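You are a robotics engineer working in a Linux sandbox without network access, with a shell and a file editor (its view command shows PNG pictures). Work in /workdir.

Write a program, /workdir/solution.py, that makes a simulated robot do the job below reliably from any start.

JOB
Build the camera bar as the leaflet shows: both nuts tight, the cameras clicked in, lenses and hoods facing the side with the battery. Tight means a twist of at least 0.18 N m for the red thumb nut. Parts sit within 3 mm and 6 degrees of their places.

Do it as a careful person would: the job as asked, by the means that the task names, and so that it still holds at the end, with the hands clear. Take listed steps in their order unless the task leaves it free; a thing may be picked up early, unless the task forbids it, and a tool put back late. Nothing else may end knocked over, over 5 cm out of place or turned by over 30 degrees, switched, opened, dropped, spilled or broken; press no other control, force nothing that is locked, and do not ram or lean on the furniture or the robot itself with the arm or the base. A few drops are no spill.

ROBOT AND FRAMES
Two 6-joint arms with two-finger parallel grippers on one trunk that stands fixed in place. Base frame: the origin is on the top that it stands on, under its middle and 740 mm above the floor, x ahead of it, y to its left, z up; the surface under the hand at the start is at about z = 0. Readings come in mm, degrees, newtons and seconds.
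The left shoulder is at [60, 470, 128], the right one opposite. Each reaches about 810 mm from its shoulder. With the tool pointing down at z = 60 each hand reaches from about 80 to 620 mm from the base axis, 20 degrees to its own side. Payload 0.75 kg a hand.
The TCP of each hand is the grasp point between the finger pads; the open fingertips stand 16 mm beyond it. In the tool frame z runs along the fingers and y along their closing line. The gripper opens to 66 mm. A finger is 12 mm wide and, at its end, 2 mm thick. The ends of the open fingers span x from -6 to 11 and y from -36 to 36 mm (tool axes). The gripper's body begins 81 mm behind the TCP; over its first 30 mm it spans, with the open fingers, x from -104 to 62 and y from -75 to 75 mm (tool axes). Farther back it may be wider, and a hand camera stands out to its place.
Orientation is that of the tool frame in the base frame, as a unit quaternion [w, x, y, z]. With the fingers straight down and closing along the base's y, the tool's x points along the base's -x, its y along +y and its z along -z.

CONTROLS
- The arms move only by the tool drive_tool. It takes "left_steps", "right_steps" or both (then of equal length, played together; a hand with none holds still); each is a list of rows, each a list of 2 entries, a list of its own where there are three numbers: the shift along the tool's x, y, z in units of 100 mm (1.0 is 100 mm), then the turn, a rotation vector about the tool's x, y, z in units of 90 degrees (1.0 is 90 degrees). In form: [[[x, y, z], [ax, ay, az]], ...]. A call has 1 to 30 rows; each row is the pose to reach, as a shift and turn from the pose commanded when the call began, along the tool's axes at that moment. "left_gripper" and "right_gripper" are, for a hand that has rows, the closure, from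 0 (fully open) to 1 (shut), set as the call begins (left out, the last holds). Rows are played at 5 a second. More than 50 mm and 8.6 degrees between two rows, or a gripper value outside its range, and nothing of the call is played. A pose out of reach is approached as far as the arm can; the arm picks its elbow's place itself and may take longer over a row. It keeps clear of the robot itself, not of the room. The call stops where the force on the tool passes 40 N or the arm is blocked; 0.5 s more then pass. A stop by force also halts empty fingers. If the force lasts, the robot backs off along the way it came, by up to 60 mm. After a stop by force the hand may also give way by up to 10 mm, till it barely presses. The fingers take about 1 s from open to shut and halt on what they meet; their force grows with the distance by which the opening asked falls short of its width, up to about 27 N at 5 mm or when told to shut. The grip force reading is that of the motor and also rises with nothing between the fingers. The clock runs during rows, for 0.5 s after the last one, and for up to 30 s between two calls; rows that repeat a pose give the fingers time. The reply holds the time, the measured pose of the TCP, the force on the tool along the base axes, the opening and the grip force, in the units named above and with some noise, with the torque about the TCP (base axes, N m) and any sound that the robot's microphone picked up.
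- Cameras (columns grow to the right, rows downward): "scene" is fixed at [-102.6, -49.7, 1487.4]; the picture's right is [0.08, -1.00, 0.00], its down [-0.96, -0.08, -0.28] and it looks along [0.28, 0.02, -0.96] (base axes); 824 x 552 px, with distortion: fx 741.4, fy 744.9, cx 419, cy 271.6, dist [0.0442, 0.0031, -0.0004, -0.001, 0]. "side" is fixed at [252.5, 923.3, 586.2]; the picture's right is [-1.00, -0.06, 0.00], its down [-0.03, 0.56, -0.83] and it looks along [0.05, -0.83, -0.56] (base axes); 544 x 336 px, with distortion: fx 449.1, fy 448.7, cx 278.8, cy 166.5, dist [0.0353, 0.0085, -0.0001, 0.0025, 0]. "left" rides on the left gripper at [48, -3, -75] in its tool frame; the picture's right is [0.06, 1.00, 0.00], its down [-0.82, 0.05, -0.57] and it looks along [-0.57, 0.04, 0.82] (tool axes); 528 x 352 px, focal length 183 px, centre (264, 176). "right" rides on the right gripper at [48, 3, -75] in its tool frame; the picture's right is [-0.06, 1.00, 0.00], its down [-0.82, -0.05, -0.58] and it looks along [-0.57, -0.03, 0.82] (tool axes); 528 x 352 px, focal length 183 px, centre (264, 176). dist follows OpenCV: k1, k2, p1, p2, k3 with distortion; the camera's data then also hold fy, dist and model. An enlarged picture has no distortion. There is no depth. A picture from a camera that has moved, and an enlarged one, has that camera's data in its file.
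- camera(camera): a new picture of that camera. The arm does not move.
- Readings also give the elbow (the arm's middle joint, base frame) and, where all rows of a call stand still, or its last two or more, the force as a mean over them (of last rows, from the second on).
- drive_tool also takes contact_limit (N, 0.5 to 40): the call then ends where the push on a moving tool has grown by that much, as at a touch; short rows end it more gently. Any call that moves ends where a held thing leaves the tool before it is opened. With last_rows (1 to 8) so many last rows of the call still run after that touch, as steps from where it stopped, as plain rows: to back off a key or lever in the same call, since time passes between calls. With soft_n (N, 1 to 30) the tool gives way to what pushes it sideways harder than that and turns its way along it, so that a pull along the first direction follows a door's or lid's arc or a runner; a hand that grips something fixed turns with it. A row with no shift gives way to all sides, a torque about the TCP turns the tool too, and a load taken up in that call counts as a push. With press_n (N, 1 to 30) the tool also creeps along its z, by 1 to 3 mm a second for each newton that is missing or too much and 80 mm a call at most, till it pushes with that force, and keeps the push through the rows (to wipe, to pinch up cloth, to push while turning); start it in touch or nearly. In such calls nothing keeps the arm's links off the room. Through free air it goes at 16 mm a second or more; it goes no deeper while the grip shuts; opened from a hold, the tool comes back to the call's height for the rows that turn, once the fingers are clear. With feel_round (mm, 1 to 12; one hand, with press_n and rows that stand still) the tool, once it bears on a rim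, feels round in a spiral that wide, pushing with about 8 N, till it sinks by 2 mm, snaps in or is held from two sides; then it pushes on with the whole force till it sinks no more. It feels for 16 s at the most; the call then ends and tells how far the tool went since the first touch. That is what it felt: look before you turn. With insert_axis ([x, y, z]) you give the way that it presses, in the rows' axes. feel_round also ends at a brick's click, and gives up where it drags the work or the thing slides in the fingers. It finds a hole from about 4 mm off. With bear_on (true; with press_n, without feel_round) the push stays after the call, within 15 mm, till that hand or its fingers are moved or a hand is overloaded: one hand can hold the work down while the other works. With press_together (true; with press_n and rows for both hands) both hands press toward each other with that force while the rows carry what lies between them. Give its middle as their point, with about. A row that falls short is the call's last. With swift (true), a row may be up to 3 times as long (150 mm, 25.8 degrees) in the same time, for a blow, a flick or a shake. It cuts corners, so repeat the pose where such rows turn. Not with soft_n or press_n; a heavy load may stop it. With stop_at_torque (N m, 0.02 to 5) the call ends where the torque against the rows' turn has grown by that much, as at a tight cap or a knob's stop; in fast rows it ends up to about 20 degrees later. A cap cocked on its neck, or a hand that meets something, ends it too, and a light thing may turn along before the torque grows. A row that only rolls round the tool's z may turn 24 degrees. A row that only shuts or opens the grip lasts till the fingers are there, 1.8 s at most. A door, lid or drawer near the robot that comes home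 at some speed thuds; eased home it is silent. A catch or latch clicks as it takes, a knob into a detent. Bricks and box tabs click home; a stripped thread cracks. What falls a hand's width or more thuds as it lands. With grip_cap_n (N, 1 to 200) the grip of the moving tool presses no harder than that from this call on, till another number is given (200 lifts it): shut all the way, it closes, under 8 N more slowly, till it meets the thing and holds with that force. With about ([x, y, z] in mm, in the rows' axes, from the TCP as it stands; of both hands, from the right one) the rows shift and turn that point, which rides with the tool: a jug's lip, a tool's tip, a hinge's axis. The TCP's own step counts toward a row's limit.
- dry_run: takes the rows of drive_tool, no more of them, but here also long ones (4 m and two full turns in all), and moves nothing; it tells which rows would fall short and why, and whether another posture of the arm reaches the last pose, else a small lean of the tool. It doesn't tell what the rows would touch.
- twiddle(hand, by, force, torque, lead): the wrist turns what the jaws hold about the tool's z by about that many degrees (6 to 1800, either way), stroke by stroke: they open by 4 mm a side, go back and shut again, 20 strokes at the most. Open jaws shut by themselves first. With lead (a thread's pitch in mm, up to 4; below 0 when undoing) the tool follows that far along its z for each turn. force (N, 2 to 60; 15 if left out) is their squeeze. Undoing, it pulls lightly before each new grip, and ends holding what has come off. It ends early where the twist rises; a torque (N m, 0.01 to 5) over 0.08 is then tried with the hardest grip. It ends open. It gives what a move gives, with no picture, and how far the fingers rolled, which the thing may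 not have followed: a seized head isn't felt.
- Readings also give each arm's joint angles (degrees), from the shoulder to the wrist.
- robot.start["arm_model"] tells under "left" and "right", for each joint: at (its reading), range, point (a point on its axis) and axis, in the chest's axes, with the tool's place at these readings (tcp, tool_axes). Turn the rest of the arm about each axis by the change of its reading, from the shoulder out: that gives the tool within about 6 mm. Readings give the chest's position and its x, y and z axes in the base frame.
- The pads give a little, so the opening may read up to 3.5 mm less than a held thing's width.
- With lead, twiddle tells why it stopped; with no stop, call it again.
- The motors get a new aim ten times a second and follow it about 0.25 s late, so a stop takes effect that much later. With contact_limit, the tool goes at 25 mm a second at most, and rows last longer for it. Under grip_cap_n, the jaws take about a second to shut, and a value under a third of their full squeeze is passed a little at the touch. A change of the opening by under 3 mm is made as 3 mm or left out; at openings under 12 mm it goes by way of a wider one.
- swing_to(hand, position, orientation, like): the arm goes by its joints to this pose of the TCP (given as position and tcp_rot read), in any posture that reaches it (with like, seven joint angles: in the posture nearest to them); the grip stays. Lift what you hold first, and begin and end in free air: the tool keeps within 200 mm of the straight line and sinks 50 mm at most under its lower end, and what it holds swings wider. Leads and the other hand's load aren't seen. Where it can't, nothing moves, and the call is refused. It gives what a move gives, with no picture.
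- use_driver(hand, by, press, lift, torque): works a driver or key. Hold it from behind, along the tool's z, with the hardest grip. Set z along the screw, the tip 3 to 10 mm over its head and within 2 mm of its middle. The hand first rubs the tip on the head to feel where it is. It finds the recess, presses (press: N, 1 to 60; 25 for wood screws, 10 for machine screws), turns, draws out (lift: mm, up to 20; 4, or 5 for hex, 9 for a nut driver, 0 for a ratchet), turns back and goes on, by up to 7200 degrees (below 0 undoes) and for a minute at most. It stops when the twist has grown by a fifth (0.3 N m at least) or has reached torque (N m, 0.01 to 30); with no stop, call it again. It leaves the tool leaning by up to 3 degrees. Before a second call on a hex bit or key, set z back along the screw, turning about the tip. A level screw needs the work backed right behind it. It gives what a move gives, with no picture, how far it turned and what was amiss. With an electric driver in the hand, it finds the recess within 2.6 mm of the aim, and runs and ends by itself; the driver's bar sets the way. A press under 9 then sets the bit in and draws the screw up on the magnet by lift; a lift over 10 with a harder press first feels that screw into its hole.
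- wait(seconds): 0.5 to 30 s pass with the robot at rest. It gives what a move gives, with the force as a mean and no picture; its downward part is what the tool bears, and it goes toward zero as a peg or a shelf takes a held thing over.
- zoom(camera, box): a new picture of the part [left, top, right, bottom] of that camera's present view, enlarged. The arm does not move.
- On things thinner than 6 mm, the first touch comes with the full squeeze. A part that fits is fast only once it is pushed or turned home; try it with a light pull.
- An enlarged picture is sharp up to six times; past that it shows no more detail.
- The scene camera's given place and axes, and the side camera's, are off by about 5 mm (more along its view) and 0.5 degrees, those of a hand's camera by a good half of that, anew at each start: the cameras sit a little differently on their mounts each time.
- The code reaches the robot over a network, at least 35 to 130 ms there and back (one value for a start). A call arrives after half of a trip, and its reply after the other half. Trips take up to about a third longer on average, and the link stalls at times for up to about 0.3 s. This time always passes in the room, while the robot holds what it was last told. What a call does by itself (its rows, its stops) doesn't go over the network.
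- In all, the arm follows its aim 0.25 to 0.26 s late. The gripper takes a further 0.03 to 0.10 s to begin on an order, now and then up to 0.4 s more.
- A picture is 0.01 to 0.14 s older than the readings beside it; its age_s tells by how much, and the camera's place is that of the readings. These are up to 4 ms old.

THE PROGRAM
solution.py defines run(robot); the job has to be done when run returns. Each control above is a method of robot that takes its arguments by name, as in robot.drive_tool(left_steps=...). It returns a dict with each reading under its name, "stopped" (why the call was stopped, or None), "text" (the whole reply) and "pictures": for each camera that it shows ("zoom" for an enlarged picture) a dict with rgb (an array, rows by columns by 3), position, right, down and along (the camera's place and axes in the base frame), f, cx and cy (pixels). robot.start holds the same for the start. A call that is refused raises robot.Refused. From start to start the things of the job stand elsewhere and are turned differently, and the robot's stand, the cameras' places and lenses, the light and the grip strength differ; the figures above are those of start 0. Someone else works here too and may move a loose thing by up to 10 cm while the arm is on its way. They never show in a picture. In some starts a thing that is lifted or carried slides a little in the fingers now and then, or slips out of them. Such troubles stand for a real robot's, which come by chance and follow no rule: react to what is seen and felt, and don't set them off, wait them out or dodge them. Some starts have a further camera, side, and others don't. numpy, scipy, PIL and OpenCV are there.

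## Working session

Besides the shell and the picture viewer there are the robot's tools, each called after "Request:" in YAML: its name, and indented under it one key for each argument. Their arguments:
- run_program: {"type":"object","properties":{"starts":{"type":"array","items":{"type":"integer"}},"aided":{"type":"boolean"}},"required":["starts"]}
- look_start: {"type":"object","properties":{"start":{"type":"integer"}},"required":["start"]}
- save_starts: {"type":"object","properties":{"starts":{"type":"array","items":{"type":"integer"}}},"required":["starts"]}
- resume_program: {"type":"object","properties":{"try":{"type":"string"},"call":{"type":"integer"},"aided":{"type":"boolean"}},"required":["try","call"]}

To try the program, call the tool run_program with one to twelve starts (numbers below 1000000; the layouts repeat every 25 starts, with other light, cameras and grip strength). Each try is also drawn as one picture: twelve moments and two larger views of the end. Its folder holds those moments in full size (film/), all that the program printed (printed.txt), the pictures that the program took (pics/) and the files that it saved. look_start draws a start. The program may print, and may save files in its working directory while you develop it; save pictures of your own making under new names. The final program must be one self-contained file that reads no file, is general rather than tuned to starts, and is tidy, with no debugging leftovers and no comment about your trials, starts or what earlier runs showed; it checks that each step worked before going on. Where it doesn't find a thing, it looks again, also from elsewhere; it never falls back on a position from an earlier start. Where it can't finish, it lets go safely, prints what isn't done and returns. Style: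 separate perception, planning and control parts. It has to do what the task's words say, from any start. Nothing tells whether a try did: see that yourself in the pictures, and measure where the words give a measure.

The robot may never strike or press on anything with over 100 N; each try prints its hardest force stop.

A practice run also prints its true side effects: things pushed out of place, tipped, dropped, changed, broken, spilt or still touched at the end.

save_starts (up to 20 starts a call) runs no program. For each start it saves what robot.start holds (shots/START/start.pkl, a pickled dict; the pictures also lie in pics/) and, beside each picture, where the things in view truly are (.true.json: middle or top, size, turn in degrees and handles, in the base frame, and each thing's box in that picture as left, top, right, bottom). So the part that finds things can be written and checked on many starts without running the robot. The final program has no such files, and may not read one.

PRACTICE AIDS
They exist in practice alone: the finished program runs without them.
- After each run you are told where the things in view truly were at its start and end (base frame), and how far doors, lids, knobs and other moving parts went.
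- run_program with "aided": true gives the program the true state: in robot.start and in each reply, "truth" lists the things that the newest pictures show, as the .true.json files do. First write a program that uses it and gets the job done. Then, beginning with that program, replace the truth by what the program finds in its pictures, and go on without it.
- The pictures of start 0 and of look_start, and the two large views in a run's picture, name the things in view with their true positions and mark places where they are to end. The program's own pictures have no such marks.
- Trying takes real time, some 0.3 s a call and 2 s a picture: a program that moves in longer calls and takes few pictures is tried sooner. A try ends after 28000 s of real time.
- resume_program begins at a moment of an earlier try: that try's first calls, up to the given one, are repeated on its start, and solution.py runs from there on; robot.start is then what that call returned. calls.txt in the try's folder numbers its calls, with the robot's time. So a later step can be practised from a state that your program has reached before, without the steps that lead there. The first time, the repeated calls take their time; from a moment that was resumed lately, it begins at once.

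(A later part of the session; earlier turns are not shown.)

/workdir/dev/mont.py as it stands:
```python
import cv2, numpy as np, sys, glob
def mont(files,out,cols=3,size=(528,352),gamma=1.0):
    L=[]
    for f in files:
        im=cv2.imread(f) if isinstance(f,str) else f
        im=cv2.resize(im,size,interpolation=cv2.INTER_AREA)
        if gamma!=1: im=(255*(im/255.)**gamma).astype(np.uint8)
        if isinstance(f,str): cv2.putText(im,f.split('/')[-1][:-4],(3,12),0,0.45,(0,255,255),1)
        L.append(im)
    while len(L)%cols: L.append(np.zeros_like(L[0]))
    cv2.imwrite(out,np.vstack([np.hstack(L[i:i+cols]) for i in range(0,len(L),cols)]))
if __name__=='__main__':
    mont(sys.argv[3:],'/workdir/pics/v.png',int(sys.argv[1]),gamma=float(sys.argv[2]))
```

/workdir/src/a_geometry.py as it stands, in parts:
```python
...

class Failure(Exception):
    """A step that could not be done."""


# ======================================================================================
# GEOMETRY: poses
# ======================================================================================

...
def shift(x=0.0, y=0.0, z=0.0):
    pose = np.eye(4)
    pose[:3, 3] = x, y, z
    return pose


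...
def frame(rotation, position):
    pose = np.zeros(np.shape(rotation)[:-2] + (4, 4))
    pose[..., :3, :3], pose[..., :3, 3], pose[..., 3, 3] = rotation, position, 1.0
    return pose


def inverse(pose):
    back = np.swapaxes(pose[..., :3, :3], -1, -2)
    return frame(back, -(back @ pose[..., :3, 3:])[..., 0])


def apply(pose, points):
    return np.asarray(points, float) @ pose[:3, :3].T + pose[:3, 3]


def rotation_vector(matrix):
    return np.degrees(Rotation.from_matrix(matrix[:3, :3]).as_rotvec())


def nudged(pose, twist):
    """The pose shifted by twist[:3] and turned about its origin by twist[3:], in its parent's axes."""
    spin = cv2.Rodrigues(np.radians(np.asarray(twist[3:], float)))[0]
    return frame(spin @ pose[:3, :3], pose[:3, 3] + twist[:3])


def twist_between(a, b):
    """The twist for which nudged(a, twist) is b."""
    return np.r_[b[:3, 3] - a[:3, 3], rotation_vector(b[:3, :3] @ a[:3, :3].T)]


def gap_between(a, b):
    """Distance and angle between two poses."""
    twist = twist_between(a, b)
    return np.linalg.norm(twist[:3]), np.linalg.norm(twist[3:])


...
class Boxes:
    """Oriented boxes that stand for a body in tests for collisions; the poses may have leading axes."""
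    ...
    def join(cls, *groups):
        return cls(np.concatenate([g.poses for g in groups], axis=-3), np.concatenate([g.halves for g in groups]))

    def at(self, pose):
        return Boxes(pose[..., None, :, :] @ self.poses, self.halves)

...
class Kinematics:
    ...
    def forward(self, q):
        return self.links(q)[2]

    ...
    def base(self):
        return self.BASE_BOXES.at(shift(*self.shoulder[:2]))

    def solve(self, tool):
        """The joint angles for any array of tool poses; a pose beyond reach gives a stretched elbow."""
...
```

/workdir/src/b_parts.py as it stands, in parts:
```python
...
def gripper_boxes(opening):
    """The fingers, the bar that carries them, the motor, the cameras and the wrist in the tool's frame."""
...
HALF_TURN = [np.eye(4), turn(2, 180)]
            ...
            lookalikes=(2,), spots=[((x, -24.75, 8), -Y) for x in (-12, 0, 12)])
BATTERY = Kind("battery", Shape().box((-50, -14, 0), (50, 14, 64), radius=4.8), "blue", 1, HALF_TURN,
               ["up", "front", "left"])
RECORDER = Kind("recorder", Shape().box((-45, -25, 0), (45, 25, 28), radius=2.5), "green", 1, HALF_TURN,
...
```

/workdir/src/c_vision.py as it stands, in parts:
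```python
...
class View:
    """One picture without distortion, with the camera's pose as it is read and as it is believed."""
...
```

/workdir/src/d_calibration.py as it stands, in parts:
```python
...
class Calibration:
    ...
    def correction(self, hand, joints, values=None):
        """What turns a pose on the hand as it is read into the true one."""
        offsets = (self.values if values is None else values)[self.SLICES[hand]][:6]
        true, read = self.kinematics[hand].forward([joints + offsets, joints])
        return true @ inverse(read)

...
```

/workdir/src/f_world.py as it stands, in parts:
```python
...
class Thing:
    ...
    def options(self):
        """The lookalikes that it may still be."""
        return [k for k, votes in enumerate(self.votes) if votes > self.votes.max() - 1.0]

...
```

```bash
cd /workdir; cat src/g_planner.py; cat dev/t19.py dev/e5.py dev/e6.py dev/build.sh dev/util.py
```

```text
# ======================================================================================
# PLANNING: ways through the room
# ======================================================================================

class Router:
    """Plans one arm's ways among fixed boxes, with the boxes that ride on its tool."""

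    def __init__(self, kinematics, in_hand, obstacles):
        self.kinematics, self.in_hand = kinematics, in_hand
        self.obstacles, self.base = obstacles, kinematics.base()

    def clearance(self, joints):
        body = self.kinematics.body(joints, self.in_hand)
        hand = Boxes(body.poses[..., 4:, :, :], body.halves[4:])
        return np.minimum(body.clearance(self.obstacles), hand.clearance(self.base))

    def stride(self, a, b):
        """About how far the hand's farthest corner moves between joint angles, in mm."""
        return np.linalg.norm((a - b) * (9, 9, 7, 4, 4, 2), axis=-1)

    def route(self, start, goal):
        """Joint angles from the start to the goal, with straight stretches between them, or None."""
        for clear in (24.0, 13.0, 6.0):
            way = self._route(start, goal, clear)
            if way is not None:
                return way
        return None

    def _route(self, start, goal, clear):
        """A way that keeps so many mm clear; near its two ends it may be as tight as they are."""
        ends = np.array([start, goal])
        tools, tight = self.kinematics.forward(ends), self.clearance(ends)

        def free(a, b):
            joints = np.linspace(a, b, int(self.stride(a, b) / 14) + 2)
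            away = np.linalg.norm(self.kinematics.forward(joints)[:, None, :3, 3] - tools[:, :3, 3], axis=-1)
            needed = np.minimum((np.minimum(tight, clear) - 1.5 + 0.25 * np.maximum(away - 45, 0)).min(axis=1), clear)
            return (self.clearance(joints) >= needed).all()

        if free(start, goal):
            return ends
        random = np.random.default_rng(0)
        exits = [pose for tool in tools for far in (40, 80, 140) for pose in
                 (shift(z=far) @ tool, tool @ shift(z=-far), *(shift(*turn(2, a)[:2, 0] * far, 10) @ tool for a in range(0, 360, 45)))]
        lifted = [end - (0, up, bend, 0, -0.5 * (up + bend), 0) for end in ends for up in (8, 18, 32) for bend in (-15, 0, 20)]
        nodes = np.vstack([self.kinematics.solve(np.array(exits)), lifted])
        for spread in (0, 20) if clear < 10 else (0,):
            nodes = np.vstack([nodes, nodes[random.integers(len(nodes), size=3 * spread)] + random.normal(0, spread, (3 * spread, 6))])
            nodes = nodes[self.kinematics.room(nodes) > -2]
            nodes = nodes[self.clearance(nodes) > min(tight.min() - 1, clear)]
            way = self._search(np.vstack([ends, nodes]), free)
            if way is not None:
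                return way
        return None

    def _search(self, nodes, free):
        """The shortest way from the first node to the second whose stretches prove free."""
        lengths, proven = self.stride(nodes[:, None], nodes) + 60.0, set()
        for _ in range(200):
            before = dijkstra(lengths, indices=1, return_predecessors=True)[1]
            if before[0] < 0:
                return None
            way = [0]
            while way[-1] != 1:
                way.append(before[way[-1]])
            for a, b in sorted(set(zip(way, way[1:])) - proven, key=lambda pair: lengths[pair]):
                if not free(nodes[a], nodes[b]):
                    lengths[a, b] = lengths[b, a] = 0.0
                    break
                proven.add((a, b))
            else:
                return nodes[way]
        return None


# ======================================================================================
# PLANNING: grasps, and where to set a part down to grasp it anew
# ======================================================================================

PINCH = 9.0 * Z

# For each kind: the axis along which the fingers close, its width there, and the points to pinch, best first.
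GRIPS = {
    UPRIGHT: [(1, 20.0, [(0, 0, 78), (0, 0, 58)])],
    RAIL: [(1, 36.0, [(0, 0, 9.5), (0, 0, 11), (0, 0, 12.5), (0, 0, 13.5)])],
    NUT: [(1, 25.5, [(0, 0, 10), (0, 0, 12), (0, 0, 5)])],
    CRADLE: [(1, 34.8, [(0, 0, 11), (0, 0, 14), (0, 0, 7), (14, 0, 11)]), (0, 58.8, [(0, 0, 13), (0, 0, 10), (0, 0, 7)])],
    CAMERA: [(0, 52.0, [(0, 0, 42), (0, 0, 31), (0, 0, 20)]), (1, 28.0, [(0, 0, 44), (0, 0, 31), (0, 0, 18)])],
    HOOD: [(0, 58.8, [(0, 4, 15), (0, 4, 11)])],
    BATTERY: [(1, 28.0, [(x, 0, 50) for x in (0, 5, 10, 15, 20)] + [(0, 0, 32), (0, 0, 14)])],
    RECORDER: [(1, 50.0, [(0, 0, 20), (0, 0, 22.5), (0, 0, 8)])],
}


class Grasp:
    """A pose of the tool in a part's frame, with the part's width between the fingers."""

    def __init__(self, pose, width, cost=0.0):
        self.pose, self.width, self.cost = pose, width, cost
        self.opening = min(width + 9.0, 66.0)


def grasps_of(kind):
    angles = sorted({(a + b) % 360 for a in (0, 90, 180, 270) for b in (0, 5, 10, 15, 22, 30, 38, 45, 52, 60, 68, 75, 80, 85)})
    grasps = []
    for order, (axis, width, points) in enumerate(GRIPS[kind]):
        for (rank, point), angle, flip in itertools.product(enumerate(points), angles, (0, 180)):
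            pose = shift(*point) @ turn(2, 0 if axis else 90) @ turn(1, angle) @ turn(2, flip) @ shift(*-PINCH)
            grasps.append(Grasp(pose, width, 0.4 * order + 0.25 * rank))
    return grasps


class Transfer:
    """One carry: the hand takes the part, seen as lying at start, with a grasp and sets it down at end."""

    def __init__(self, hand, grasp, start, end, last, cost):
        self.hand, self.grasp, self.start, self.end, self.last, self.cost = hand, grasp, start, end, last, cost


class Station:
    """A pose at which a part is taken or set down, with the cost of each hand and grasp there.

    rise is how far the part is lifted there, back how far the open hand draws back, tilt how far it may lean.
    """

    def __init__(self, planner, pose, rise=32.0, back=42.0, tilt=62.0, weight=1.0):
        self.planner, self.rise, self.back, self.checked = planner, rise, back, False
        self.poses = pose @ np.array(planner.kind.symmetries)
        self.tools = self.poses[:, None] @ planner.poses
        self.costs = np.full((len(HANDS),) + self.tools.shape[:2], np.inf)
        lean = np.degrees(np.arccos(np.clip(-self.tools[..., 2, 2], -1, 1)))
        usable = (lean <= tilt) & (np.abs(self.tools[..., 2, 1]) < 0.6)
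        tools = self.tools[usable]
        lever = apply(pose, planner.kind.middle) - tools[:, :3, 3] - tools[:, :3, :3] @ PINCH
        cost = weight * (lean[usable] / 35) ** 2 + np.linalg.norm(lever[:, :2], axis=1) / 25
        for index, hand in enumerate(HANDS):
            kinematics = planner.world.kinematics[hand]
            room = kinematics.room(kinematics.solve(self.key_poses(tools)))
            self.costs[index][usable] = np.where(room.min(axis=0) > 1.5, cost + np.maximum(1 - room[0] / 22, 0) ** 2 * 1.5, np.inf)

    def key_poses(self, tools):
        return np.array([tools, tools @ shift(z=-self.back), shift(z=self.rise) @ tools])

    def check(self):
        """Rules out the grasps with which the robot would touch something there."""
        self.checked, planner = True, self.planner
        part = planner.kind.boxes.at(self.poses[0])
        for (index, hand), opening in itertools.product(enumerate(HANDS), set(planner.openings)):
            which = np.isfinite(self.costs[index]) & (planner.openings == opening)
            if not which.any():
                continue
            tools, fingers = self.tools[which], gripper_boxes(opening)
            router = Router(planner.world.kinematics[hand], fingers, planner.obstacles[hand])
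            keys = self.key_poses(tools)
            between = np.concatenate([keys, [tools @ shift(z=-self.back / 2), shift(z=self.rise / 2) @ tools]])
            free = (router.clearance(router.kinematics.solve(between)).min(axis=0) > 1.0) & (fingers.at(tools).clearance(part) > 2.0)
            roomy = fingers.grown(np.array([4, 4, -1])).at(tools).clearance(planner.obstacles[hand][1:])
            self.costs[index][which] += np.where(free, np.clip(-roomy / 4, 0, 1), np.inf)

    @property
    def best(self):
        """The cost of each hand and grasp with the best of the part's symmetries."""
        return self.costs.min(axis=1).ravel()


class GraspPlanner:
    """Finds the cheapest chain of carries that brings a part to its place."""

    REGRASP = 3.0

    def __init__(self, world, thing, parked, held=None):
        self.world, self.thing, self.kind, self.held = world, thing, thing.kind, held
        self.grasps = ([held[1]] if held else []) + grasps_of(thing.kind)
        self.poses = np.array([grasp.pose for grasp in self.grasps])
        self.openings = np.array([grasp.opening for grasp in self.grasps])
        self.own = np.tile([grasp.cost for grasp in self.grasps], len(HANDS))
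        self.obstacles = {hand: Boxes.join(world.obstacles(thing), parked[hand]) for hand in HANDS}
        self.relays = None

    def plan(self, goal, relays=False):
        """The first carry of the best chain to the goal, a station; None if there is no chain."""
        if self.held:
            start, first = None, np.full(len(self.own), np.inf)
            first[HANDS.index(self.held[0]) * len(self.grasps)] = 0.0
        else:
            start = Station(self, self.thing.pose)
            start.check()
            first = start.best
        if not goal.checked:
            goal.check()
        stations = self.free_stations() if relays else []
        while True:
            values, chain = goal.best + self.own, []
            costs = np.array([station.best for station in stations]).reshape(-1, len(values))
            if self.held:
                fresh = np.tile(np.where(np.arange(len(self.grasps)) == 0, np.inf, 0.0), len(HANDS))
            else:
                fresh = 0.0
            for _ in range(3 if len(stations) else 0):
                onward = costs + values + fresh
                via = costs + onward.min(axis=1, keepdims=True) + self.REGRASP + self.own
                chain.insert(0, (via.min(axis=0) < values, via.argmin(axis=0), onward.argmin(axis=1)))
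                values = np.minimum(values, via.min(axis=0))
            choice = int(np.argmin(first + values))
            if not np.isfinite(first[choice] + values[choice]):
                return None
            used, link = [], choice
            for better, station, onward in chain:
                if better[link]:
                    used.append(stations[station[link]])
                    link = onward[station[link]]
            if all(station.checked for station in used):
                break
            next(station for station in used if not station.checked).check()
        hand, grasp = divmod(choice, len(self.grasps))
        start, end = (s and s.poses[s.costs[hand, :, grasp].argmin()] for s in (start, (used + [goal])[0]))
        return Transfer(HANDS[hand], self.grasps[grasp], start, end, not used, first[choice] + values[choice])

    def free_stations(self):
        """Stations at free spots of the table and the trays, for the ways in which the part stands well."""
        if self.relays is None:
            kind, world = self.kind, self.world
            fixed = Boxes.join(world.obstacles(self.thing)[1:], *(arm.base() for arm in world.kinematics.values()))
            spots = [(x, y, world.level_at((x, y, 0))) for x in range(90, 500, 20) for y in range(-440, 441, 20)]
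            spots = np.array([shift(*spot) for spot in spots])
            on_pocket = world.foot.pose @ shift(-25, -30, 28)
            self.relays = [Station(self, on_pocket)] if kind is RAIL and kind.boxes.at(on_pocket).clearance(fixed) > -1 else []
            for rest in kind.rests.values():
                for lying in (rest @ alike for alike in kind.lookalikes if abs(alike[2, 2] - 1) > 1 or alike is kind.lookalikes[0]):
                    if not self.worth_resting(lying):
                        continue
                    for yaw in range(0, max(360 // len(kind.symmetries), 1), 30):
                        poses = spots @ turn(2, yaw) @ lying
                        room = self.room_round(poses, fixed)
                        self.relays += [Station(self, poses[k]) for k in self.spread_out(spots, room)]
        return self.relays

    def worth_resting(self, lying):
        """Whether to set the part down in this way: upright or as it lies, or any way while it is far from upright."""
        up = self.thing.pose[2, :3]
        return lying[2, 2] > 0.9 or lying[2, :3] @ up > 0.9 or up[2] < -0.3 or self.kind is CAMERA and lying[2, 1] > 0.9

    def room_round(self, poses, fixed):
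        """How much room there is beside the part at each of some poses on the floor."""
        boxes = self.kind.boxes.at(poses)
        above_floor = fixed[fixed.poses[:, 2, 3] + fixed.halves[:, 2] > TRAY_FLOOR + 1]
        return boxes.clearance(above_floor, 60.0)

    @staticmethod
    def spread_out(spots, room):
        """The roomiest spots near some points between and before the arms."""
        chosen = set()
        for point in ((200, 0), (170, -130), (170, 130), (330, -200), (330, 200), (380, -370), (380, 370)):
            merit = np.where(room > 14, room - 0.25 * np.linalg.norm(spots[:, :2, 3] - point, axis=1), -np.inf)
            if np.isfinite(merit.max()):
                chosen.add(int(merit.argmax()))
        return chosen
from data import *
import time
globals().update(loadsrc())
START=pickle.load(open('/workdir/shots/0/start.pkl','rb')); KIN={h:Kinematics(h,START) for h in HANDS}
KINDS={k.name:k for k in [FOOT]+PARTS}; D=pickle.load(open('mosaics.pkl','rb'))
PARK={'left':np.array([-8.,-5,35,0,30,0]),'right':np.array([8.,-5,35,0,30,0])}
parked={h:Boxes.join(KIN[o].body(PARK[o],gripper_boxes(66)),KIN[o].base()) for h,o in zip(HANDS,HANDS[::-1])}
def world_of(k):
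    f=f'world{k}.pkl'; w=World(KIN)
    if not os.path.exists(f):
        v=View(D[k][0]); S=Survey(v,w.level_at); out=[('leaflet',S.leaflet())]+[('tray',P) for P in S.find(TRAY,2,['up'])]
        for n,P in out[1:]: w.add(TRAY,P)
        cams=S.find(CAMERA,3,['front','up','left']); out+=[('camera',P) for P in cams]
        for t in D[k][1]:
            K=KINDS[t['kind']]
            if K is not CAMERA: out.append((K.name,K.resting('up',*t['centre'][:2],t['foot_top_z'][0],t['yaw']+(90 if K is BATTERY else 0))))
        pickle.dump(out,open(f,'wb')); w=World(KIN)
    for n,P in pickle.load(open(f,'rb')):
        t=w.add(dict(KINDS,leaflet=LEAFLET,tray=TRAY)[n],P)
        if n=='upright': w.add(HOLDER,P)
    return w
if __name__=='__main__':
  for k in map(int,sys.argv[1:]):
    w=world_of(k); out=[]; t0=time.time()
    for st in w.steps:
        if not w.loose(st.kind): continue
        th=w.loose(st.kind)[0]; G=w.place_of(st); txt=st.kind.name[:3]+':'
        if st.kind is RECORDER: G=G@shift(0,-21.5,0)@turn(0,19)@shift(0,25,0)
        for n in range(4):
            pl=GraspPlanner(w,th,parked); goal=Station(pl,G,st.depth+10,24 if st.kind is BATTERY else 34,16 if st.kind is NUT else 50,2.0); tr=pl.plan(goal)
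            if tr is None or tr.cost>5: tr=pl.plan(goal,True)
            if tr is None: s0=Station(pl,th.pose); a=np.isfinite(s0.best).sum(); s0.check(); txt+='NONE(%d>%d,%d %s) '%(a,np.isfinite(s0.best).sum(),np.isfinite(goal.best).sum(),th.middle.round()); break
            txt+='%s%d/%d '%(tr.hand[0].upper(),tilt_between((tr.start@tr.grasp.pose)[:3,2],-Z),tilt_between((tr.end@tr.grasp.pose)[:3,2],-Z))
            K=KIN[tr.hand]; load=Boxes.join(gripper_boxes(tr.grasp.width),st.kind.boxes.at(inverse(tr.grasp.pose)))
            r=Router(K,load,pl.obstacles[tr.hand]).route(K.solve(shift(z=32)@tr.start@tr.grasp.pose),K.solve(shift(z=goal.rise if tr.last else 32)@tr.end@tr.grasp.pose))
            if r is None: txt+='NOROUTE%s '%Router(K,load,pl.obstacles[tr.hand]).clearance(K.solve(np.array([shift(z=32)@tr.start@tr.grasp.pose,shift(z=goal.rise if tr.last else 32)@tr.end@tr.grasp.pose]))).round()
            th.pose=tr.end
            if tr.last: break
        th.pose=w.place_of(st); st.thing=th; out.append(txt if 'NO' in txt or n>1 else '')
    print(k,w.foot.pose[:2,3].round(),round(yaw_of(w.foot.pose)),'%.0fs'%(time.time()-t0),''.join(out),flush=True)
import pickle
def dn(p,yaw=0,tilt=0): return shift(*p)@turn(2,yaw)@turn(1,180-tilt)
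def run(robot):
    np.set_printoptions(precision=2,suppress=True,linewidth=170)
    link=Link(robot); cal=Calibration({h:Kinematics(h,robot.start) for h in HANDS}); arms={h:Arm(h,link,cal) for h in HANDS}
    f=open('out.txt','w')
    for h,s in(('left',1),('right',-1)):
        a=arms[h]; a.swing(a.joints); print(a.follow([[-8*s,-5,35,0,30,0]]),a.joints,file=f)
    v=View(link.call('camera',camera='scene')['pictures']['scene'])
    P=np.stack(np.meshgrid(np.arange(-50,740,20),np.arange(-660,640,20),[0]),-1).reshape(-1,3); px,d=v.project(P); px=px[v.inside(px)]
    zoom=np.clip(np.median(d)/v.focal[0]/0.7,1.5,4); size=v.size/zoom; lo,hi=px.min(0),px.max(0)
    n=np.ceil((hi-lo-size)/(size-130/0.7/zoom)).astype(int)+1
    for u in np.linspace(lo[0],hi[0]-size[0],n[0]):
        for w in np.linspace(lo[1],hi[1]-size[1],n[1]):
            if (np.abs(px-[u,w]-size/2)<size*0.4).all(1).any(): link.call('zoom',camera='scene',box=[int(u),int(w),int(u+size[0]),int(w+size[1])])
    if robot.start['left_position'][0]==324.4:
        a=arms['right']; rng=np.random.default_rng(0)
        for p in ([300,-250,150],[300,-30,180],[200,-200,80],[280,-20,160]):
            T=dn(p,rng.uniform(-60,90),10); a.follow([a.kinematics.solve(shift(0,0,40)@T)])
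            for k in range(6):
                T2=shift(*rng.uniform(-3,3,2),-5*k+20)@T; out=[]
                for it in range(5):
                    a.line(T2); out.append(twist_between(T2,a.pose))
                print(' '.join('%.2f/%.1f/%.2f'%(np.hypot(*o[:2]),o[2],np.linalg.norm(o[3:])) for o in out),file=f)
            print(a.lag,file=f); a.line(shift(0,0,50)@T)
    f.close()
import pickle
def dn(p,yaw=0,tilt=0): return shift(*p)@turn(2,yaw)@turn(1,180-tilt)
def run(robot):
    link=Link(robot); cal=Calibration({h:Kinematics(h,robot.start) for h in HANDS}); arms={h:Arm(h,link,cal) for h in HANDS}
    a=arms['left']; a.swing(a.joints); a.follow([[-8,-5,35,0,30,0]])
    a=arms['right']; a.swing(a.joints); K=a.kinematics; log=[]
    def go(q,tag,n=2):
        a.play([K.forward(q)]*n); log.append((tag,q.copy(),a.read_joints,a.force,link.reading['time']))
    for P in (dn([300,-30,170],50,5),dn([300,-300,120],0,10)):
        q=K.solve(P); a.play(a.rows([q-2],30)); a.play(a.rows([q],5)); go(q,'arrive',1)
        for t in (0.5,1,3):
            link.call('wait',seconds=t); log.append(('wait',q.copy(),a.read_joints,a.force,link.reading['time']))
        s=np.array([.06,.2,.12,.1,.1,.1])
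        for k in range(5): q=q+s; go(q,'up')
        for k in range(16): q=q-s; go(q,'down')
        for k in range(16): q=q+s; go(q,'up')
        for m in (8,12,16):
            q=q-m*s; go(q,'jump',3); go(q,'hold',3); q=q+m*s; go(q,'jump',3); go(q,'hold',3)
    pickle.dump(log,open('log.pkl','wb'))
#!/bin/bash
cd /workdir; cat src/*.py "$@" > solution.py; python3 -m py_compile solution.py && wc -l solution.py
import json, pickle, glob, sys, os
import numpy as np, cv2
np.set_printoptions(precision=2,suppress=True,linewidth=170)
def loadsrc(*names):
    g={}
    for f in sorted(glob.glob('/workdir/src/*.py')):
        if not names or os.path.basename(f)[0] in names: exec(compile(open(f).read(),f,'exec'),g)
    return g
def pic(path):
    d=json.load(open(path[:-4]+'.json')); d['rgb']=cv2.imread(path)[:,:,::-1].copy(); return d
def overlay(view,contours,scale=2,gamma=0.6,cols=((0,255,0),(255,0,255),(0,255,255),(255,128,0))):
    im=cv2.resize((255*(view.image[:,:,::-1]/255.)**gamma).astype(np.uint8),None,fx=scale,fy=scale,interpolation=cv2.INTER_CUBIC)
    for k,c in enumerate(contours):
        for p,h in zip(c.pixels,c.half):
            a=((p-h*0.6+0.5)*scale-0.5)*16; b=((p+h*0.6+0.5)*scale-0.5)*16
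            cv2.line(im,tuple(int(x) for x in a),tuple(int(x) for x in b),cols[k%len(cols)],1,cv2.LINE_AA,4)
    return im
```

View /workdir/start0/pics/000_scene.png

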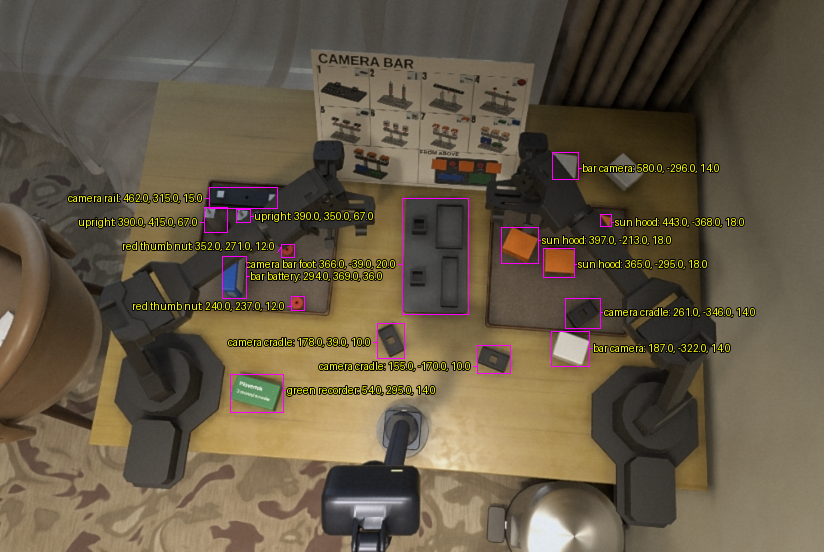

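```bash
cd /workdir; ls runs; ls runs/006*/pics | head -8; for f in $(ls runs/006*/pics/*zoom*.json | head -2) $(ls runs/008*/pics/*zoom*.json | head -1); do python3 -c "
import json,sys,cv2
print(json.load(open('$f')), cv2.imread('$f'[:-5]+'.png').shape)"; done; cat dev/e3.py | head -60; head -5 runs/006*/calls.txt | cut -c1-200
```

```text
001_start0
003_start5
004_start0
005_start0
006_start0
006_start10
006_start3
007_start5
008_start0
008_start26
008_start27
008_start28
008_start29
008_start30
008_start31
008_start32
008_start33
008_start34
008_start35
008_start36
009_start5
runs/006_start0/pics:
000_left.json
000_left.png
000_right.json
000_right.png
000_scene.json
000_scene.png
000_side.json
{'position': [-102.6, -49.7, 1487.4], 'right': [0.0794, -0.9968, 0.0], 'down': [-0.9567, -0.0762, -0.281], 'along': [0.2801, 0.0223, -0.9597], 'f': 2647.0, 'cx': 367.2, 'cy': 340.5, 'age_s': 0.074} (549, 824, 3)
{'position': [-41.8, 11.1, 1075.6], 'right': [-0.0893, -0.996, 0.0], 'down': [-0.9419, 0.0845, -0.325], 'along': [0.3237, -0.029, -0.9457], 'f': 1913.2, 'cx': 373.2, 'cy': 269.6, 'age_s': 0.032} (549, 824, 3)
{'position': [-102.6, -49.7, 1487.4], 'right': [0.0794, -0.9968, 0.0], 'down': [-0.9567, -0.0762, -0.281], 'along': [0.2801, 0.0223, -0.9597], 'f': 2230.7, 'cx': 1011.0, 'cy': 571.6, 'age_s': 0.084} (549, 824, 3)
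def run(robot):
    R=Rec(robot)
    foot=[t for t in robot.start['truth'] if t['name']=='camera bar foot'][0]
    c=np.array(foot['centre']); rng=np.random.default_rng(1)
    for h in ('left','right'):
        goj(R,h,down([250,400*(1 if h=='left' else -1),260],0))
    p=robot.start['pictures']['scene']; d=c-p['position']; z=d@p['along']; u=p['cx']+p['f']*(d@p['right'])/z; v=p['cy']+p['f']*(d@p['down'])/z
    w=p['f']*480/z
    R.call('zoom',camera='scene',box=[int(u-w/2),int(v-w/3),int(u+w/2),int(v+w/3)])
    for h in ('left','right'):
        n=0
        while n<45:
            T=np.eye(4); az=rng.uniform(0,360); tl=rng.uniform(0,65)
            T[:3,:3]=rz(az)@ry(180-tl)@rz(rng.uniform(0,360))
            T[:3,3]=c+[rng.uniform(-70,70),rng.uniform(-70,70),0]-T[:3,:3]@[rng.uniform(0,60),0,rng.uniform(130,330)]
            q=ik(h,T)
            if q is None or T[2,3]<(190 if T[1,3]>180 else 130) or T[0,3]>390 or T[0,3]<130 or abs(q[3])>80 or q[4]<20: continue
            q0=ik(h,R.cmd[h]); P=[fk(h,q0+(q-q0)*s) for s in np.linspace(0,1,20)]
            if min(p[2,3]-(180 if p[1,3]>200 else 115) for p in P)<0 or max(p[0,3] for p in P)>400 or min(p[0,3] for p in P)<120: continue
            goj(R,h,T); R.call('wait',seconds=0.5); R.call('camera',camera=h); n+=1
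        goj(R,h,down([250,400*(1 if h=='left' else -1),260],0))
    R.save()
==> runs/006_start0/calls.txt <==
1 2.4 s drive_tool
2 4.9 s drive_tool
3 5.0 s zoom
4 9.3 s drive_tool
5 11.3 s drive_tool

==> runs/006_start10/calls.txt <==
1 3.0 s drive_tool
2 4.9 s drive_tool
3 5.0 s zoom
4 9.3 s drive_tool
5 10.4 s wait

==> runs/006_start3/calls.txt <==
1 3.4 s drive_tool
2 5.0 s drive_tool
3 5.2 s zoom
4 9.4 s drive_tool
5 10.2 s drive_tool
```

```bash
cd /workdir; python3 - <<'E'
import glob,json,cv2
for f in sorted(glob.glob('runs/007*/pics/*zoom*.json'))[-2:]: print(json.load(open(f)), cv2.imread(f[:-5]+'.png').shape)
import pickle
s=pickle.load(open('shots/0/start.pkl','rb')); print(s.keys()); print(s['text'][:600] if 'text' in s else '')
E
cat dev/data.py; sed -n 1,40p dev/t9.py | cut -c1-220
```

```text
{'position': [382.2, 290.8, 225.2], 'right': [0.4851, -0.8721, 0.0647], 'down': [-0.6246, -0.2937, 0.7236], 'along': [-0.612, -0.3914, -0.6872], 'f': 1090.3, 'cx': 258.0, 'cy': 715.9, 'age_s': 0.039} (352, 528, 3)
{'position': [321.0, 148.9, 227.4], 'right': [-0.9998, -0.0134, -0.0156], 'down': [-0.0205, 0.6581, 0.7526], 'along': [0.0002, 0.7528, -0.6582], 'f': 1096.5, 'cx': 258.0, 'cy': 716.0, 'age_s': 0.038} (352, 528, 3)
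dict_keys(['stopped', 'text', 'time', 'left_position', 'left_tcp_rot', 'left_wrist_force', 'left_ft_torque', 'left_width', 'left_finger_force', 'left_joint angles', 'left_elbow', 'right_position', 'right_tcp_rot', 'right_wrist_force', 'right_ft_torque', 'right_width', 'right_finger_force', 'right_joint angles', 'right_elbow', 'chest position', 'chest axes', 'pictures', 'arm_model'])
time: 0.0
left_position: [324.4, 143.3, 259.2]
left_tcp_rot: [-0.004, 0.001, 1.0, 0.003]
left_wrist_force: [-0.4, -0.3, -0.7]
left_ft_torque: [-0.03, -0.03, 0.01]
left_width: 65.9
left_finger_force: 0.1
left_joint angles: [51.0, 13.3, 0.0, 66.5, 0.1, 100.8, 50.9]
left_elbow: [139.9, 371.1, 405.8]
right_position: [374.2, -187.6, 217.0]
right_tcp_rot: [-0.003, -0.001, 1.0, -0.005]
right_wrist_force: [-0.4, 0.0, -1.2]
right_ft_torque: [-0.01, 0.0, 0.0]
right_width: 65.9
right_finger_force: 0.0
right_joint angles: [42.0, 12.9, 0.0, 75.3, -0.1, 92.5, 41.9]
right_elbow: [153.0, -385.8, 407.2]
chest 
from util import *
NAMES={'camera bar foot':'foot','upright':'upright','camera rail':'rail','camera cradle':'cradle','sun hood':'hood','red thumb nut':'nut','bar camera':'camera','bar battery':'battery','green recorder':'recorder'}
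def truth(layout):
    out=[]
    for f in sorted(glob.glob(f'/workdir/shots/{layout}/pics/*.true.json')):
        for t in json.load(open(f))['things']:
            if not any(o['name']==t['name'] and np.linalg.norm(np.subtract(o['centre'],t['centre']))<5 for o in out): out.append(t)
    for t in out: t['kind']=NAMES.get(t['name'],t['name'])
    return out
def survey_set():
    for k in [0]+list(range(26,37)):
        d=f'/workdir/runs/008_start{k}/pics/'
        yield k,pic(sorted(glob.glob(d+'*scene.png'))[-1]),sorted(glob.glob(d+'*zoom.png')),truth(k%25)
def mosaic(p,tiles):
    ts=[pic(t) for t in tiles]; f=ts[0]['f']
    lo=np.min([[-t['cx']*f/t['f'],-t['cy']*f/t['f']] for t in ts],0); hi=np.max([[(t['rgb'].shape[1]-t['cx'])*f/t['f'],(t['rgb'].shape[0]-t['cy'])*f/t['f']] for t in ts],0)
    size=np.ceil(hi-lo).astype(int); acc=np.zeros((size[1],size[0],3),np.float32); w=np.zeros((size[1],size[0]),np.float32)+1e-6
    for t in ts:
        s=f/t['f']; M=np.array([[s,0,-(t['cx']-.5)*s-lo[0]-.5],[0,s,-(t['cy']-.5)*s-lo[1]-.5]])
        h,ww=t['rgb'].shape[:2]; ramp=np.minimum.outer(np.minimum(np.arange(h),np.arange(h)[::-1]),np.minimum(np.arange(ww),np.arange(ww)[::-1])).astype(np.float32)
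        W=cv2.warpAffine(ramp,M,tuple(size)); acc+=cv2.warpAffine(t['rgb'],M,tuple(size))*W[...,None]; w+=W
    return dict(ts[0],rgb=(acc/w[...,None]).round().astype(np.uint8),f=f,cx=-lo[0],cy=-lo[1])
from util import *
g=loadsrc(); globals().update(g); exec(open('/workdir/dev/parts0.py').read())
from mont import mont
vals=pickle.load(open('calvals.pkl','rb')); CP={}
for run in vals:
    cal=Calibration(KIN); cal.values=vals[run]; cp=campics(run); cp=cp[4:] if run[2]=='7' else cp
    CP[run[2]]=[prep(c,cal) for c in cp]
def cradle(p):
    s=Shape(); s.fence((0,0),(p['ia'],p['ib']),(p['a'],p['b']),p['f'],20,p['r'],p['c'],bottom=0)
    s.fence((0,0),(p['h'],)*2,(p['a'],p['b']),0,p['f'],p['r'],p['c']); return s
def camera(p):
    s=Shape().box((-26,-p['b'],0),(26,p['b'],62),p['r'])
    for x,z,r in((p['x1'],p['z1'],p['r1']),(p['x2'],p['z2'],p['r2']),(p['x2'],p['z3'],p['r2'])): s.ring(np.array([x,-p['b']-0.3,z]),r,-Y)
    return s
def hood(p):
    a,b,w,t=p['a'],p['b'],p['w'],p['t']; s=Shape().box((-a,-b,27-t),(a,b,27),p['r'],bottom=0,sides=0)
    s.edge((-a+w,-b,27-t),(a-w,-b,27-t),-Y,-Z)
    for k in(-1,1):
        s.block((k*a,-b,0),(k*(a-w),b,27-t)); s.edge((k*a,-b,0),(k*a,b,0),k*X,-Z); s.edge((k*(a-w),-b,0),(k*(a-w),b-w,0),-k*X,-Z)
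        s.edge((k*a,-b,0),(k*a,-b,27),k*X,-Y); s.edge((k*a,b,0),(k*a,b,27),k*X,Y); s.edge((k*(a-w),-b,0),(k*(a-w),-b,27-t),-k*X,-Y)
    s.block((-a,b-w,0),(a,b,27-t)); s.edge((-a,b,0),(a,b,0),Y,-Z); return s
def rail(p):
    s=Shape().box((-134,-18,0),(134,18,p['t']),p['r'],p['c'])
    for x in(-p['px'],0,p['px']): s.box((x-p['p'],-p['p'],p['t']),(x+p['p'],p['p'],p['h']),p['pr'])
    for x in(-p['hx'],p['hx']): s.ring(np.array([x,0,p['t']]),p['hr'],inward=True,count=8)
    return s
def upright(p):
    s=Shape().box((-10,-10,0),(10,10,p['t']),p['r']); s.rod(0,0,p['sr'],p['t'],p['h']-0.7); s.ring(np.array([0,0,p['h']]),p['sr']-0.7,count=8); return s
def nut(p):
    s=Shape().rod(0,0,p['r'],p['z'],14.5).rod(0,0,p['hub'],0,p['z']); s.ring(np.array([0,0,15]),p['r2']).ring(np.array([0,0,15]),p['h'],inward=True,count=8).ring(np.array([0,0,p['z']]),p['r'],-Z); return s
def bat(p): return Shape().box((-14,-50,0),(14,50,64),p['r'])
def rec(p): return Shape().box((-45,-25,0),(45,25,28),p['r'])
J=dict(cradle=(cradle,dict(a=29.4,b=17.4,ia=26.5,ib=14.5,f=10,h=7.4,r=.4,c=2),[('7',i,(186,-323,0,-54)) for i in range(17,25)],'b ia ib f h r c'),
 camera=(camera,dict(b=14,r=3,x1=-9,z1=40,r1=9,x2=13,z2=47,z3=33,r2=4.5),[('7',i,(455,-253,4,-90)) for i in range(10,17)],'r x1 z1 r1 x2 z2 z3 r2'),
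 hood=(hood,dict(a=29.4,b=25,w=3,t=3,r=.6),[('7',i,(304,-261,4,150)) for i in range(25,33)]+[('5',i,(365,-295,4,-90)) for i in(2,3,4)],'b w t r'),
 rail=(rail,dict(t=12,r=.3,c=4,hx=56,px=112,p=7,h=21,pr=.5,hr=3.4),[('7',i,(428,249,4,-88)) for i in range(39,49)]+[('5',i,(462,315,4,-90)) for i in(10,11,12)],'t px p pr hr h'),
 upright=(upright,dict(t=100,r=.3,sr=3,h=126),[('7',i,(354,281,4,-88)) for i in range(44,49)]+[('5',12,(390,350,4,-90))],'t r sr'),
 nut=(nut,dict(r=12.8,r2=12,z=5,hub=8,h=3),[('7',i,(321,239,4,0)) for i in range(49,52)]+[('5',9,(352,271,4,0))],'r2 z h hub'),
 bat=(bat,dict(r=4),[('5',i,(294,369,4,-87)) for i in(13,14,15)],'r'),rec=(rec,dict(r=3),[('5',16,(54,295,0,-101))],'r'))
L=[]
```

```bash
cd /workdir; ls runs/005_start0/pics | grep -c png; python3 - <<'E'
import sys; sys.path.insert(0,'dev')
from util import *
fs=[f for f in sorted(glob.glob('runs/005_start0/pics/*.png')) if not os.path.basename(f).startswith('000')]
for i,f in enumerate(fs): print(i,os.path.basename(f),end='; ')
E
cat dev/mont.py
```

```text
42
0 007_right.png; 1 008_zoom.png; 2 013_right.png; 3 014_zoom.png; 4 019_right.png; 5 020_zoom.png; 6 025_right.png; 7 026_zoom.png; 8 031_right.png; 9 032_zoom.png; 10 037_right.png; 11 038_zoom.png; 12 043_right.png; 13 044_zoom.png; 14 049_right.png; 15 050_zoom.png; 16 054_right.png; 17 055_zoom.png; 18 061_left.png; 19 062_zoom.png; 20 067_left.png; 21 068_zoom.png; 22 073_left.png; 23 074_zoom.png; 24 079_left.png; 25 080_zoom.png; 26 085_left.png; 27 086_zoom.png; 28 091_left.png; 29 092_zoom.png; 30 097_left.png; 31 098_zoom.png; 32 104_left.png; 33 105_zoom.png; 34 109_right.png; 35 110_zoom.png; 36 113_right.png; 37 114_zoom.png; import cv2, numpy as np, sys, glob
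def mont(files,out,cols=3,size=(528,352),gamma=1.0):
    L=[]
    for f in files:
        im=cv2.imread(f) if isinstance(f,str) else f
        im=cv2.resize(im,size,interpolation=cv2.INTER_AREA)
        if gamma!=1: im=(255*(im/255.)**gamma).astype(np.uint8)
        if isinstance(f,str): cv2.putText(im,f.split('/')[-1][:-4],(3,12),0,0.45,(0,255,255),1)
        L.append(im)
    while len(L)%cols: L.append(np.zeros_like(L[0]))
    cv2.imwrite(out,np.vstack([np.hstack(L[i:i+cols]) for i in range(0,len(L),cols)]))
if __name__=='__main__':
    mont(sys.argv[3:],'/workdir/pics/v.png',int(sys.argv[1]),gamma=float(sys.argv[2]))
```

```bash
cd /workdir; P=runs/005_start0/pics; python3 dev/mont.py 3 0.7 $P/085_left.png $P/086_zoom.png $P/092_zoom.png $P/098_zoom.png $P/105_zoom.png $P/026_zoom.png
```

```text
(no output)
```

View /workdir/pics/v.png

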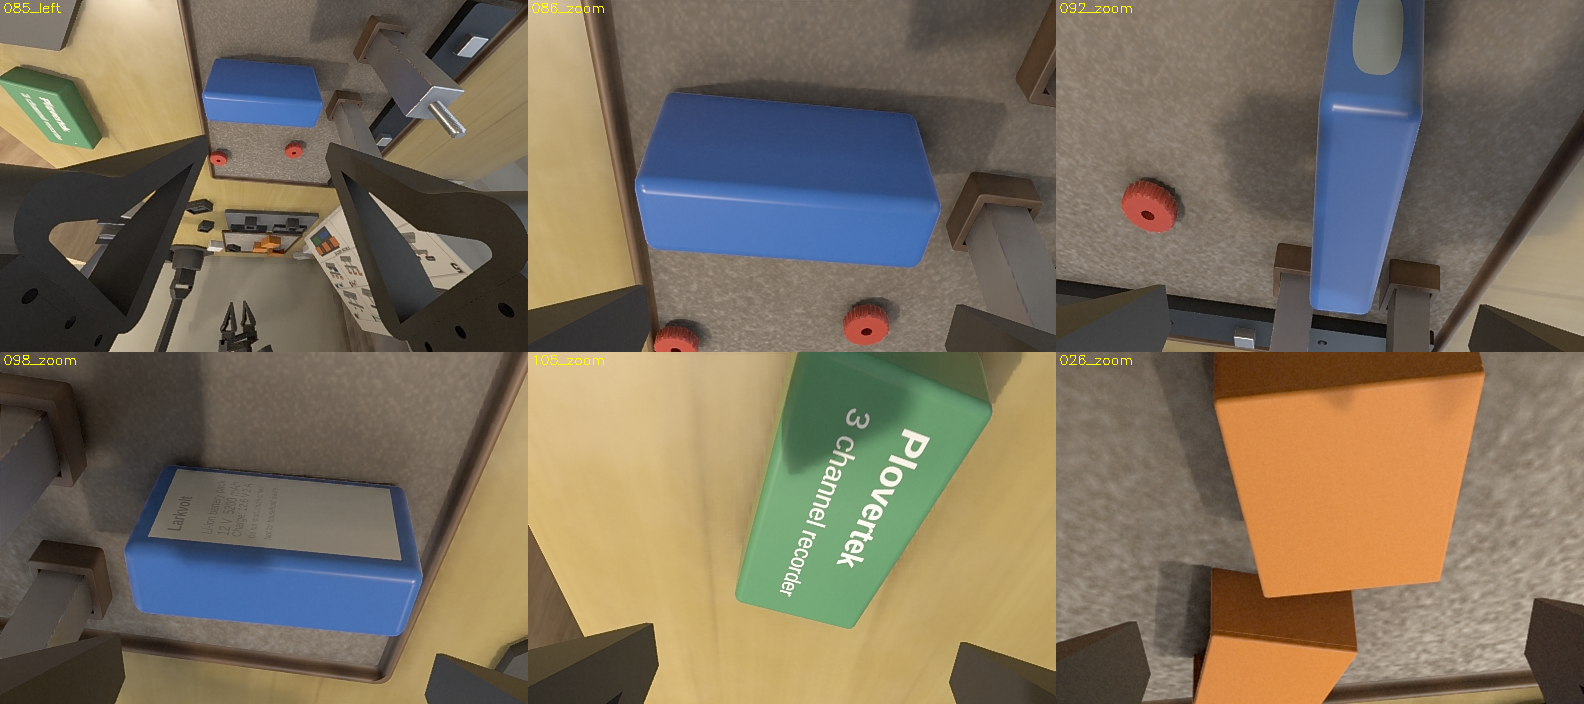

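```bash
cd /workdir; cat > src/k_arm.py <<'E'


# ======================================================================================
# CONTROL: the robot and its arms
# ======================================================================================

class Link:
    """Calls the robot and keeps its latest readings."""

    def __init__(self, robot):
        self.robot, self.reading = robot, robot.start

    def call(self, control, **arguments):
        reply = getattr(self.robot, control)(**arguments)
        if "left_position" in reply:
            self.reading = reply
        note_call(control, arguments, reply)  # DEV
        return reply


class Arm:
    """Moves one arm to true poses, allowing for its joints' offsets, their sag and their friction."""

    OPEN = 66.0
    # By how much each joint's aim leads it while it moves down (first row) and up (second row) its scale.
    LAG = np.array([[-0.11, -2.3, -0.55, -0.1, -0.2, -0.15], [0.11, -0.1, -0.1, 0.1, 0.2, 0.15]])
    STILL = np.array([0.015, 0.05, 0.03, 0.05, 0.05, 0.1])

    def __init__(self, hand, link, calibration):
        self.hand, self.link, self.calibration = hand, link, calibration
        self.kinematics = calibration.kinematics[hand]
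        self.mount = inverse(self.read_pose) @ View(link.reading["pictures"][hand]).read
        self.aim, self.lag, self.synced = self.read_pose, self.LAG.copy(), False
        self.thing, self.grasp = None, None

    def value(self, name):
        return self.link.reading[f"{self.hand}_{name}"]

    @property
    def read_pose(self):
        return frame(Rotation.from_quat(np.roll(self.value("tcp_rot"), -1)).as_matrix(), self.value("position"))

    @property
    def read_joints(self):
        rounded, fine = self.kinematics.joints(self.link.reading), self.kinematics.solve(self.read_pose)
        return fine if np.abs(fine - rounded).max() < 1.0 else rounded

    @property
    def joints(self):
        return self.read_joints + self.calibration.offsets(self.hand)

    @property
    def pose(self):
        return self.calibration.correction(self.hand, self.read_joints) @ self.read_pose

    @property
    def force(self):
        return np.array(self.value("wrist_force"))

    @property
    def opening(self):
        return self.grasp.width if self.thing else self.value("width")

    @property
    def in_hand(self):
        """The boxes that ride on the tool."""
        boxes = gripper_boxes(self.opening)
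        return Boxes.join(boxes, self.thing.kind.boxes.at(inverse(self.grasp.pose))) if self.thing else boxes

    @property
    def body(self):
        return Boxes.join(self.kinematics.body(self.joints, self.in_hand), self.kinematics.base())

    def play(self, poses, opening=None, **options):
        """Commands these poses, as they would be read, one to a row; tells why it stopped, if it did."""
        if opening is not None:
            options[self.hand + "_gripper"] = float(np.clip(1 - opening / self.OPEN, 0, 1))
        for first in range(0, len(poses), 30):
            batch = poses[first:first + 30]
            steps = [inverse(self.aim) @ pose for pose in batch]
            rows = [[(step[:3, 3] / 100).tolist(), (rotation_vector(step) / 90).tolist()] for step in steps]
            reply = self.link.call("drive_tool", **{self.hand + "_steps": rows}, **options)
            self.aim = self.read_pose if reply["stopped"] else batch[-1]
            if reply["stopped"]:
                return reply["stopped"]
        return None

    def rows(self, aims, pace):
        """Poses through the aims for the joints, at most pace mm apart, with a gentle start and end."""
        fine = np.vstack([np.linspace(a, b, 20, endpoint=False) for a, b in zip(aims, aims[1:])] + [aims[-1]])
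        poses = self.kinematics.forward(fine)
        shifts = np.linalg.norm(np.diff(poses[:, :3, 3], axis=0), axis=1)
        turns = np.degrees(Rotation.from_matrix(poses[1:, :3, :3] @ poses[:-1, :3, :3].transpose(0, 2, 1)).magnitude())
        swings = np.abs(np.diff(fine, axis=0)).max(axis=1)
        efforts = np.max([shifts / pace, turns / min(7.5, pace / 4), swings / 10.0], axis=0)
        length = np.r_[0, np.cumsum(efforts + 1e-9)]
        count = int(np.ceil(length[-1]))
        strides = np.minimum(1, 0.4 * np.minimum(np.arange(count + 2) + 1, np.arange(count + 2)[::-1] + 1))
        marks = np.cumsum(strides) / strides.sum() * length[-1] if count > 1 else length[-1:]
        return list(self.kinematics.forward(np.column_stack([np.interp(marks, length, column) for column in fine.T])))

    def follow(self, stretches, pace=40.0, opening=None, **options):
        """Goes through runs of true joint angles, slowing between the runs; each joint's aim leads by its lag."""
        offsets, rows = self.calibration.offsets(self.hand), []
        here, aim = self.read_joints, self.kinematics.solve(self.aim)
        for stretch in stretches:
            aims, before = [aim], here
            for there in np.atleast_2d(stretch) - offsets:
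                lag, moving = np.where(there > here, self.lag[1], self.lag[0]), np.abs(there - here) > self.STILL
                aims += [np.where(moving, here + lag, aim), np.where(moving, there + lag, aim)]
                before, here, aim = here, np.where(moving, there, here), aims[-1]
            rows += self.rows(aims, pace)
        stopped = self.play(rows + rows[-1:] * 2, opening, **options)
        if not stopped and self.synced:
            self.learn_lag(here - before)
        return stopped

    def learn_lag(self, move):
        """Notes how far behind its aim each joint has come to rest after its last move."""
        lag = self.kinematics.solve(self.aim) - self.read_joints
        for k in np.flatnonzero(np.abs(move) > self.STILL):
            way = int(move[k] > 0)
            learnt = self.lag[way, k] + 0.6 * (lag[k] - self.lag[way, k])
            self.lag[way, k] = np.clip(learnt, self.LAG[way, k] - 0.6, self.LAG[way, k] + 0.6)

    def line(self, *targets, pace=14.0, **options):
        """Goes straight from one true pose to the next."""
        stretches = []
        for start, target in zip((self.pose,) + targets, targets):
            twist = twist_between(start, target)
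            count = int(max(np.linalg.norm(twist[:3]) / 15, np.linalg.norm(twist[3:]) / 5)) + 1
            stretches.append(self.kinematics.solve(np.array([nudged(start, twist * (k + 1) / count) for k in range(count)])))
        return self.follow(stretches, pace, **options)

    def settle(self, target, point, within=0.3, slack=2.0, tries=6):
        """Corrects the hand till a point of it is right over where the target has it; tells the miss.

        The height is left up to slack mm off, so that the shoulder need not turn back against its friction.
        """
        for attempt in range(tries + 1):
            miss = apply(target, point) - apply(self.pose, point)
            across = max(np.hypot(*miss[:2]), 0.7 * gap_between(target, self.pose)[1])
            log("   settle", miss, gap_between(target, self.pose)[1])  # DEV
            if attempt == tries or across < within and abs(miss[2]) < slack + 0.7:
                return across
            heights = np.linspace(-slack, slack, 21)
            choices = self.kinematics.solve(np.array([shift(z=height) @ target for height in heights]))
            if self.follow([choices[np.abs(choices[:, 1] - self.joints[1]).argmin()]], 14.0):
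                raise Mishap("the hand met something")

    def grip(self, opening):
        """Opens or shuts the fingers where they are, and tells their opening."""
        self.play([self.aim] * 4, opening)
        return self.value("width")

    def sync(self):
        """In free air, gives the arm an aim that is exactly known."""
        if not self.synced:
            self.aim = self.kinematics.forward(self.read_joints + self.lag.mean(axis=0))
            quaternion = np.roll(Rotation.from_matrix(self.aim[:3, :3]).as_quat(), 1)
            if self.link.call("swing_to", hand=self.hand, position=self.aim[:3, 3].tolist(),
                              orientation=quaternion.tolist())["stopped"]:
                self.aim = self.read_pose
            self.synced = True

    def press(self, force, rows=6, **options):
        """Pushes straight down with a force; the robot moves the aim meanwhile, so it can only be estimated."""
        before, down = self.read_pose, self.pose[:3, :3].T @ -Z
        stopped = self.play([self.aim] * rows, press_n=force, insert_axis=down.tolist(), **options)
        if not stopped:
            self.aim, self.synced = shift(*(self.read_pose - before)[:3, 3]) @ self.aim, False
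        return stopped
E
python3 - <<'E'
import re
p='/workdir/src/a_geometry.py'; s=open(p).read()
s=s.replace('''class Failure(Exception):
    """A step that could not be done."""
''','''class Failure(Exception):
    """A step that cannot be done."""


class Mishap(Exception):
    """Something that did not go as planned, and that a fresh look and another try may mend."""
''')
open(p,'w').write(s)
p='/workdir/src/b_parts.py'; s=open(p).read()
s=s.replace('''"blue", 1, HALF_TURN,
               ["up", "front", "left"])''','''"blue", 1, [np.eye(4)],
               ["up", "front", "back", "left"], lookalikes=(2,), spots=[((x, 14, 40), Y) for x in (-25, 0, 25)])''')
open(p,'w').write(s)
E
```

```text
(no output)
```

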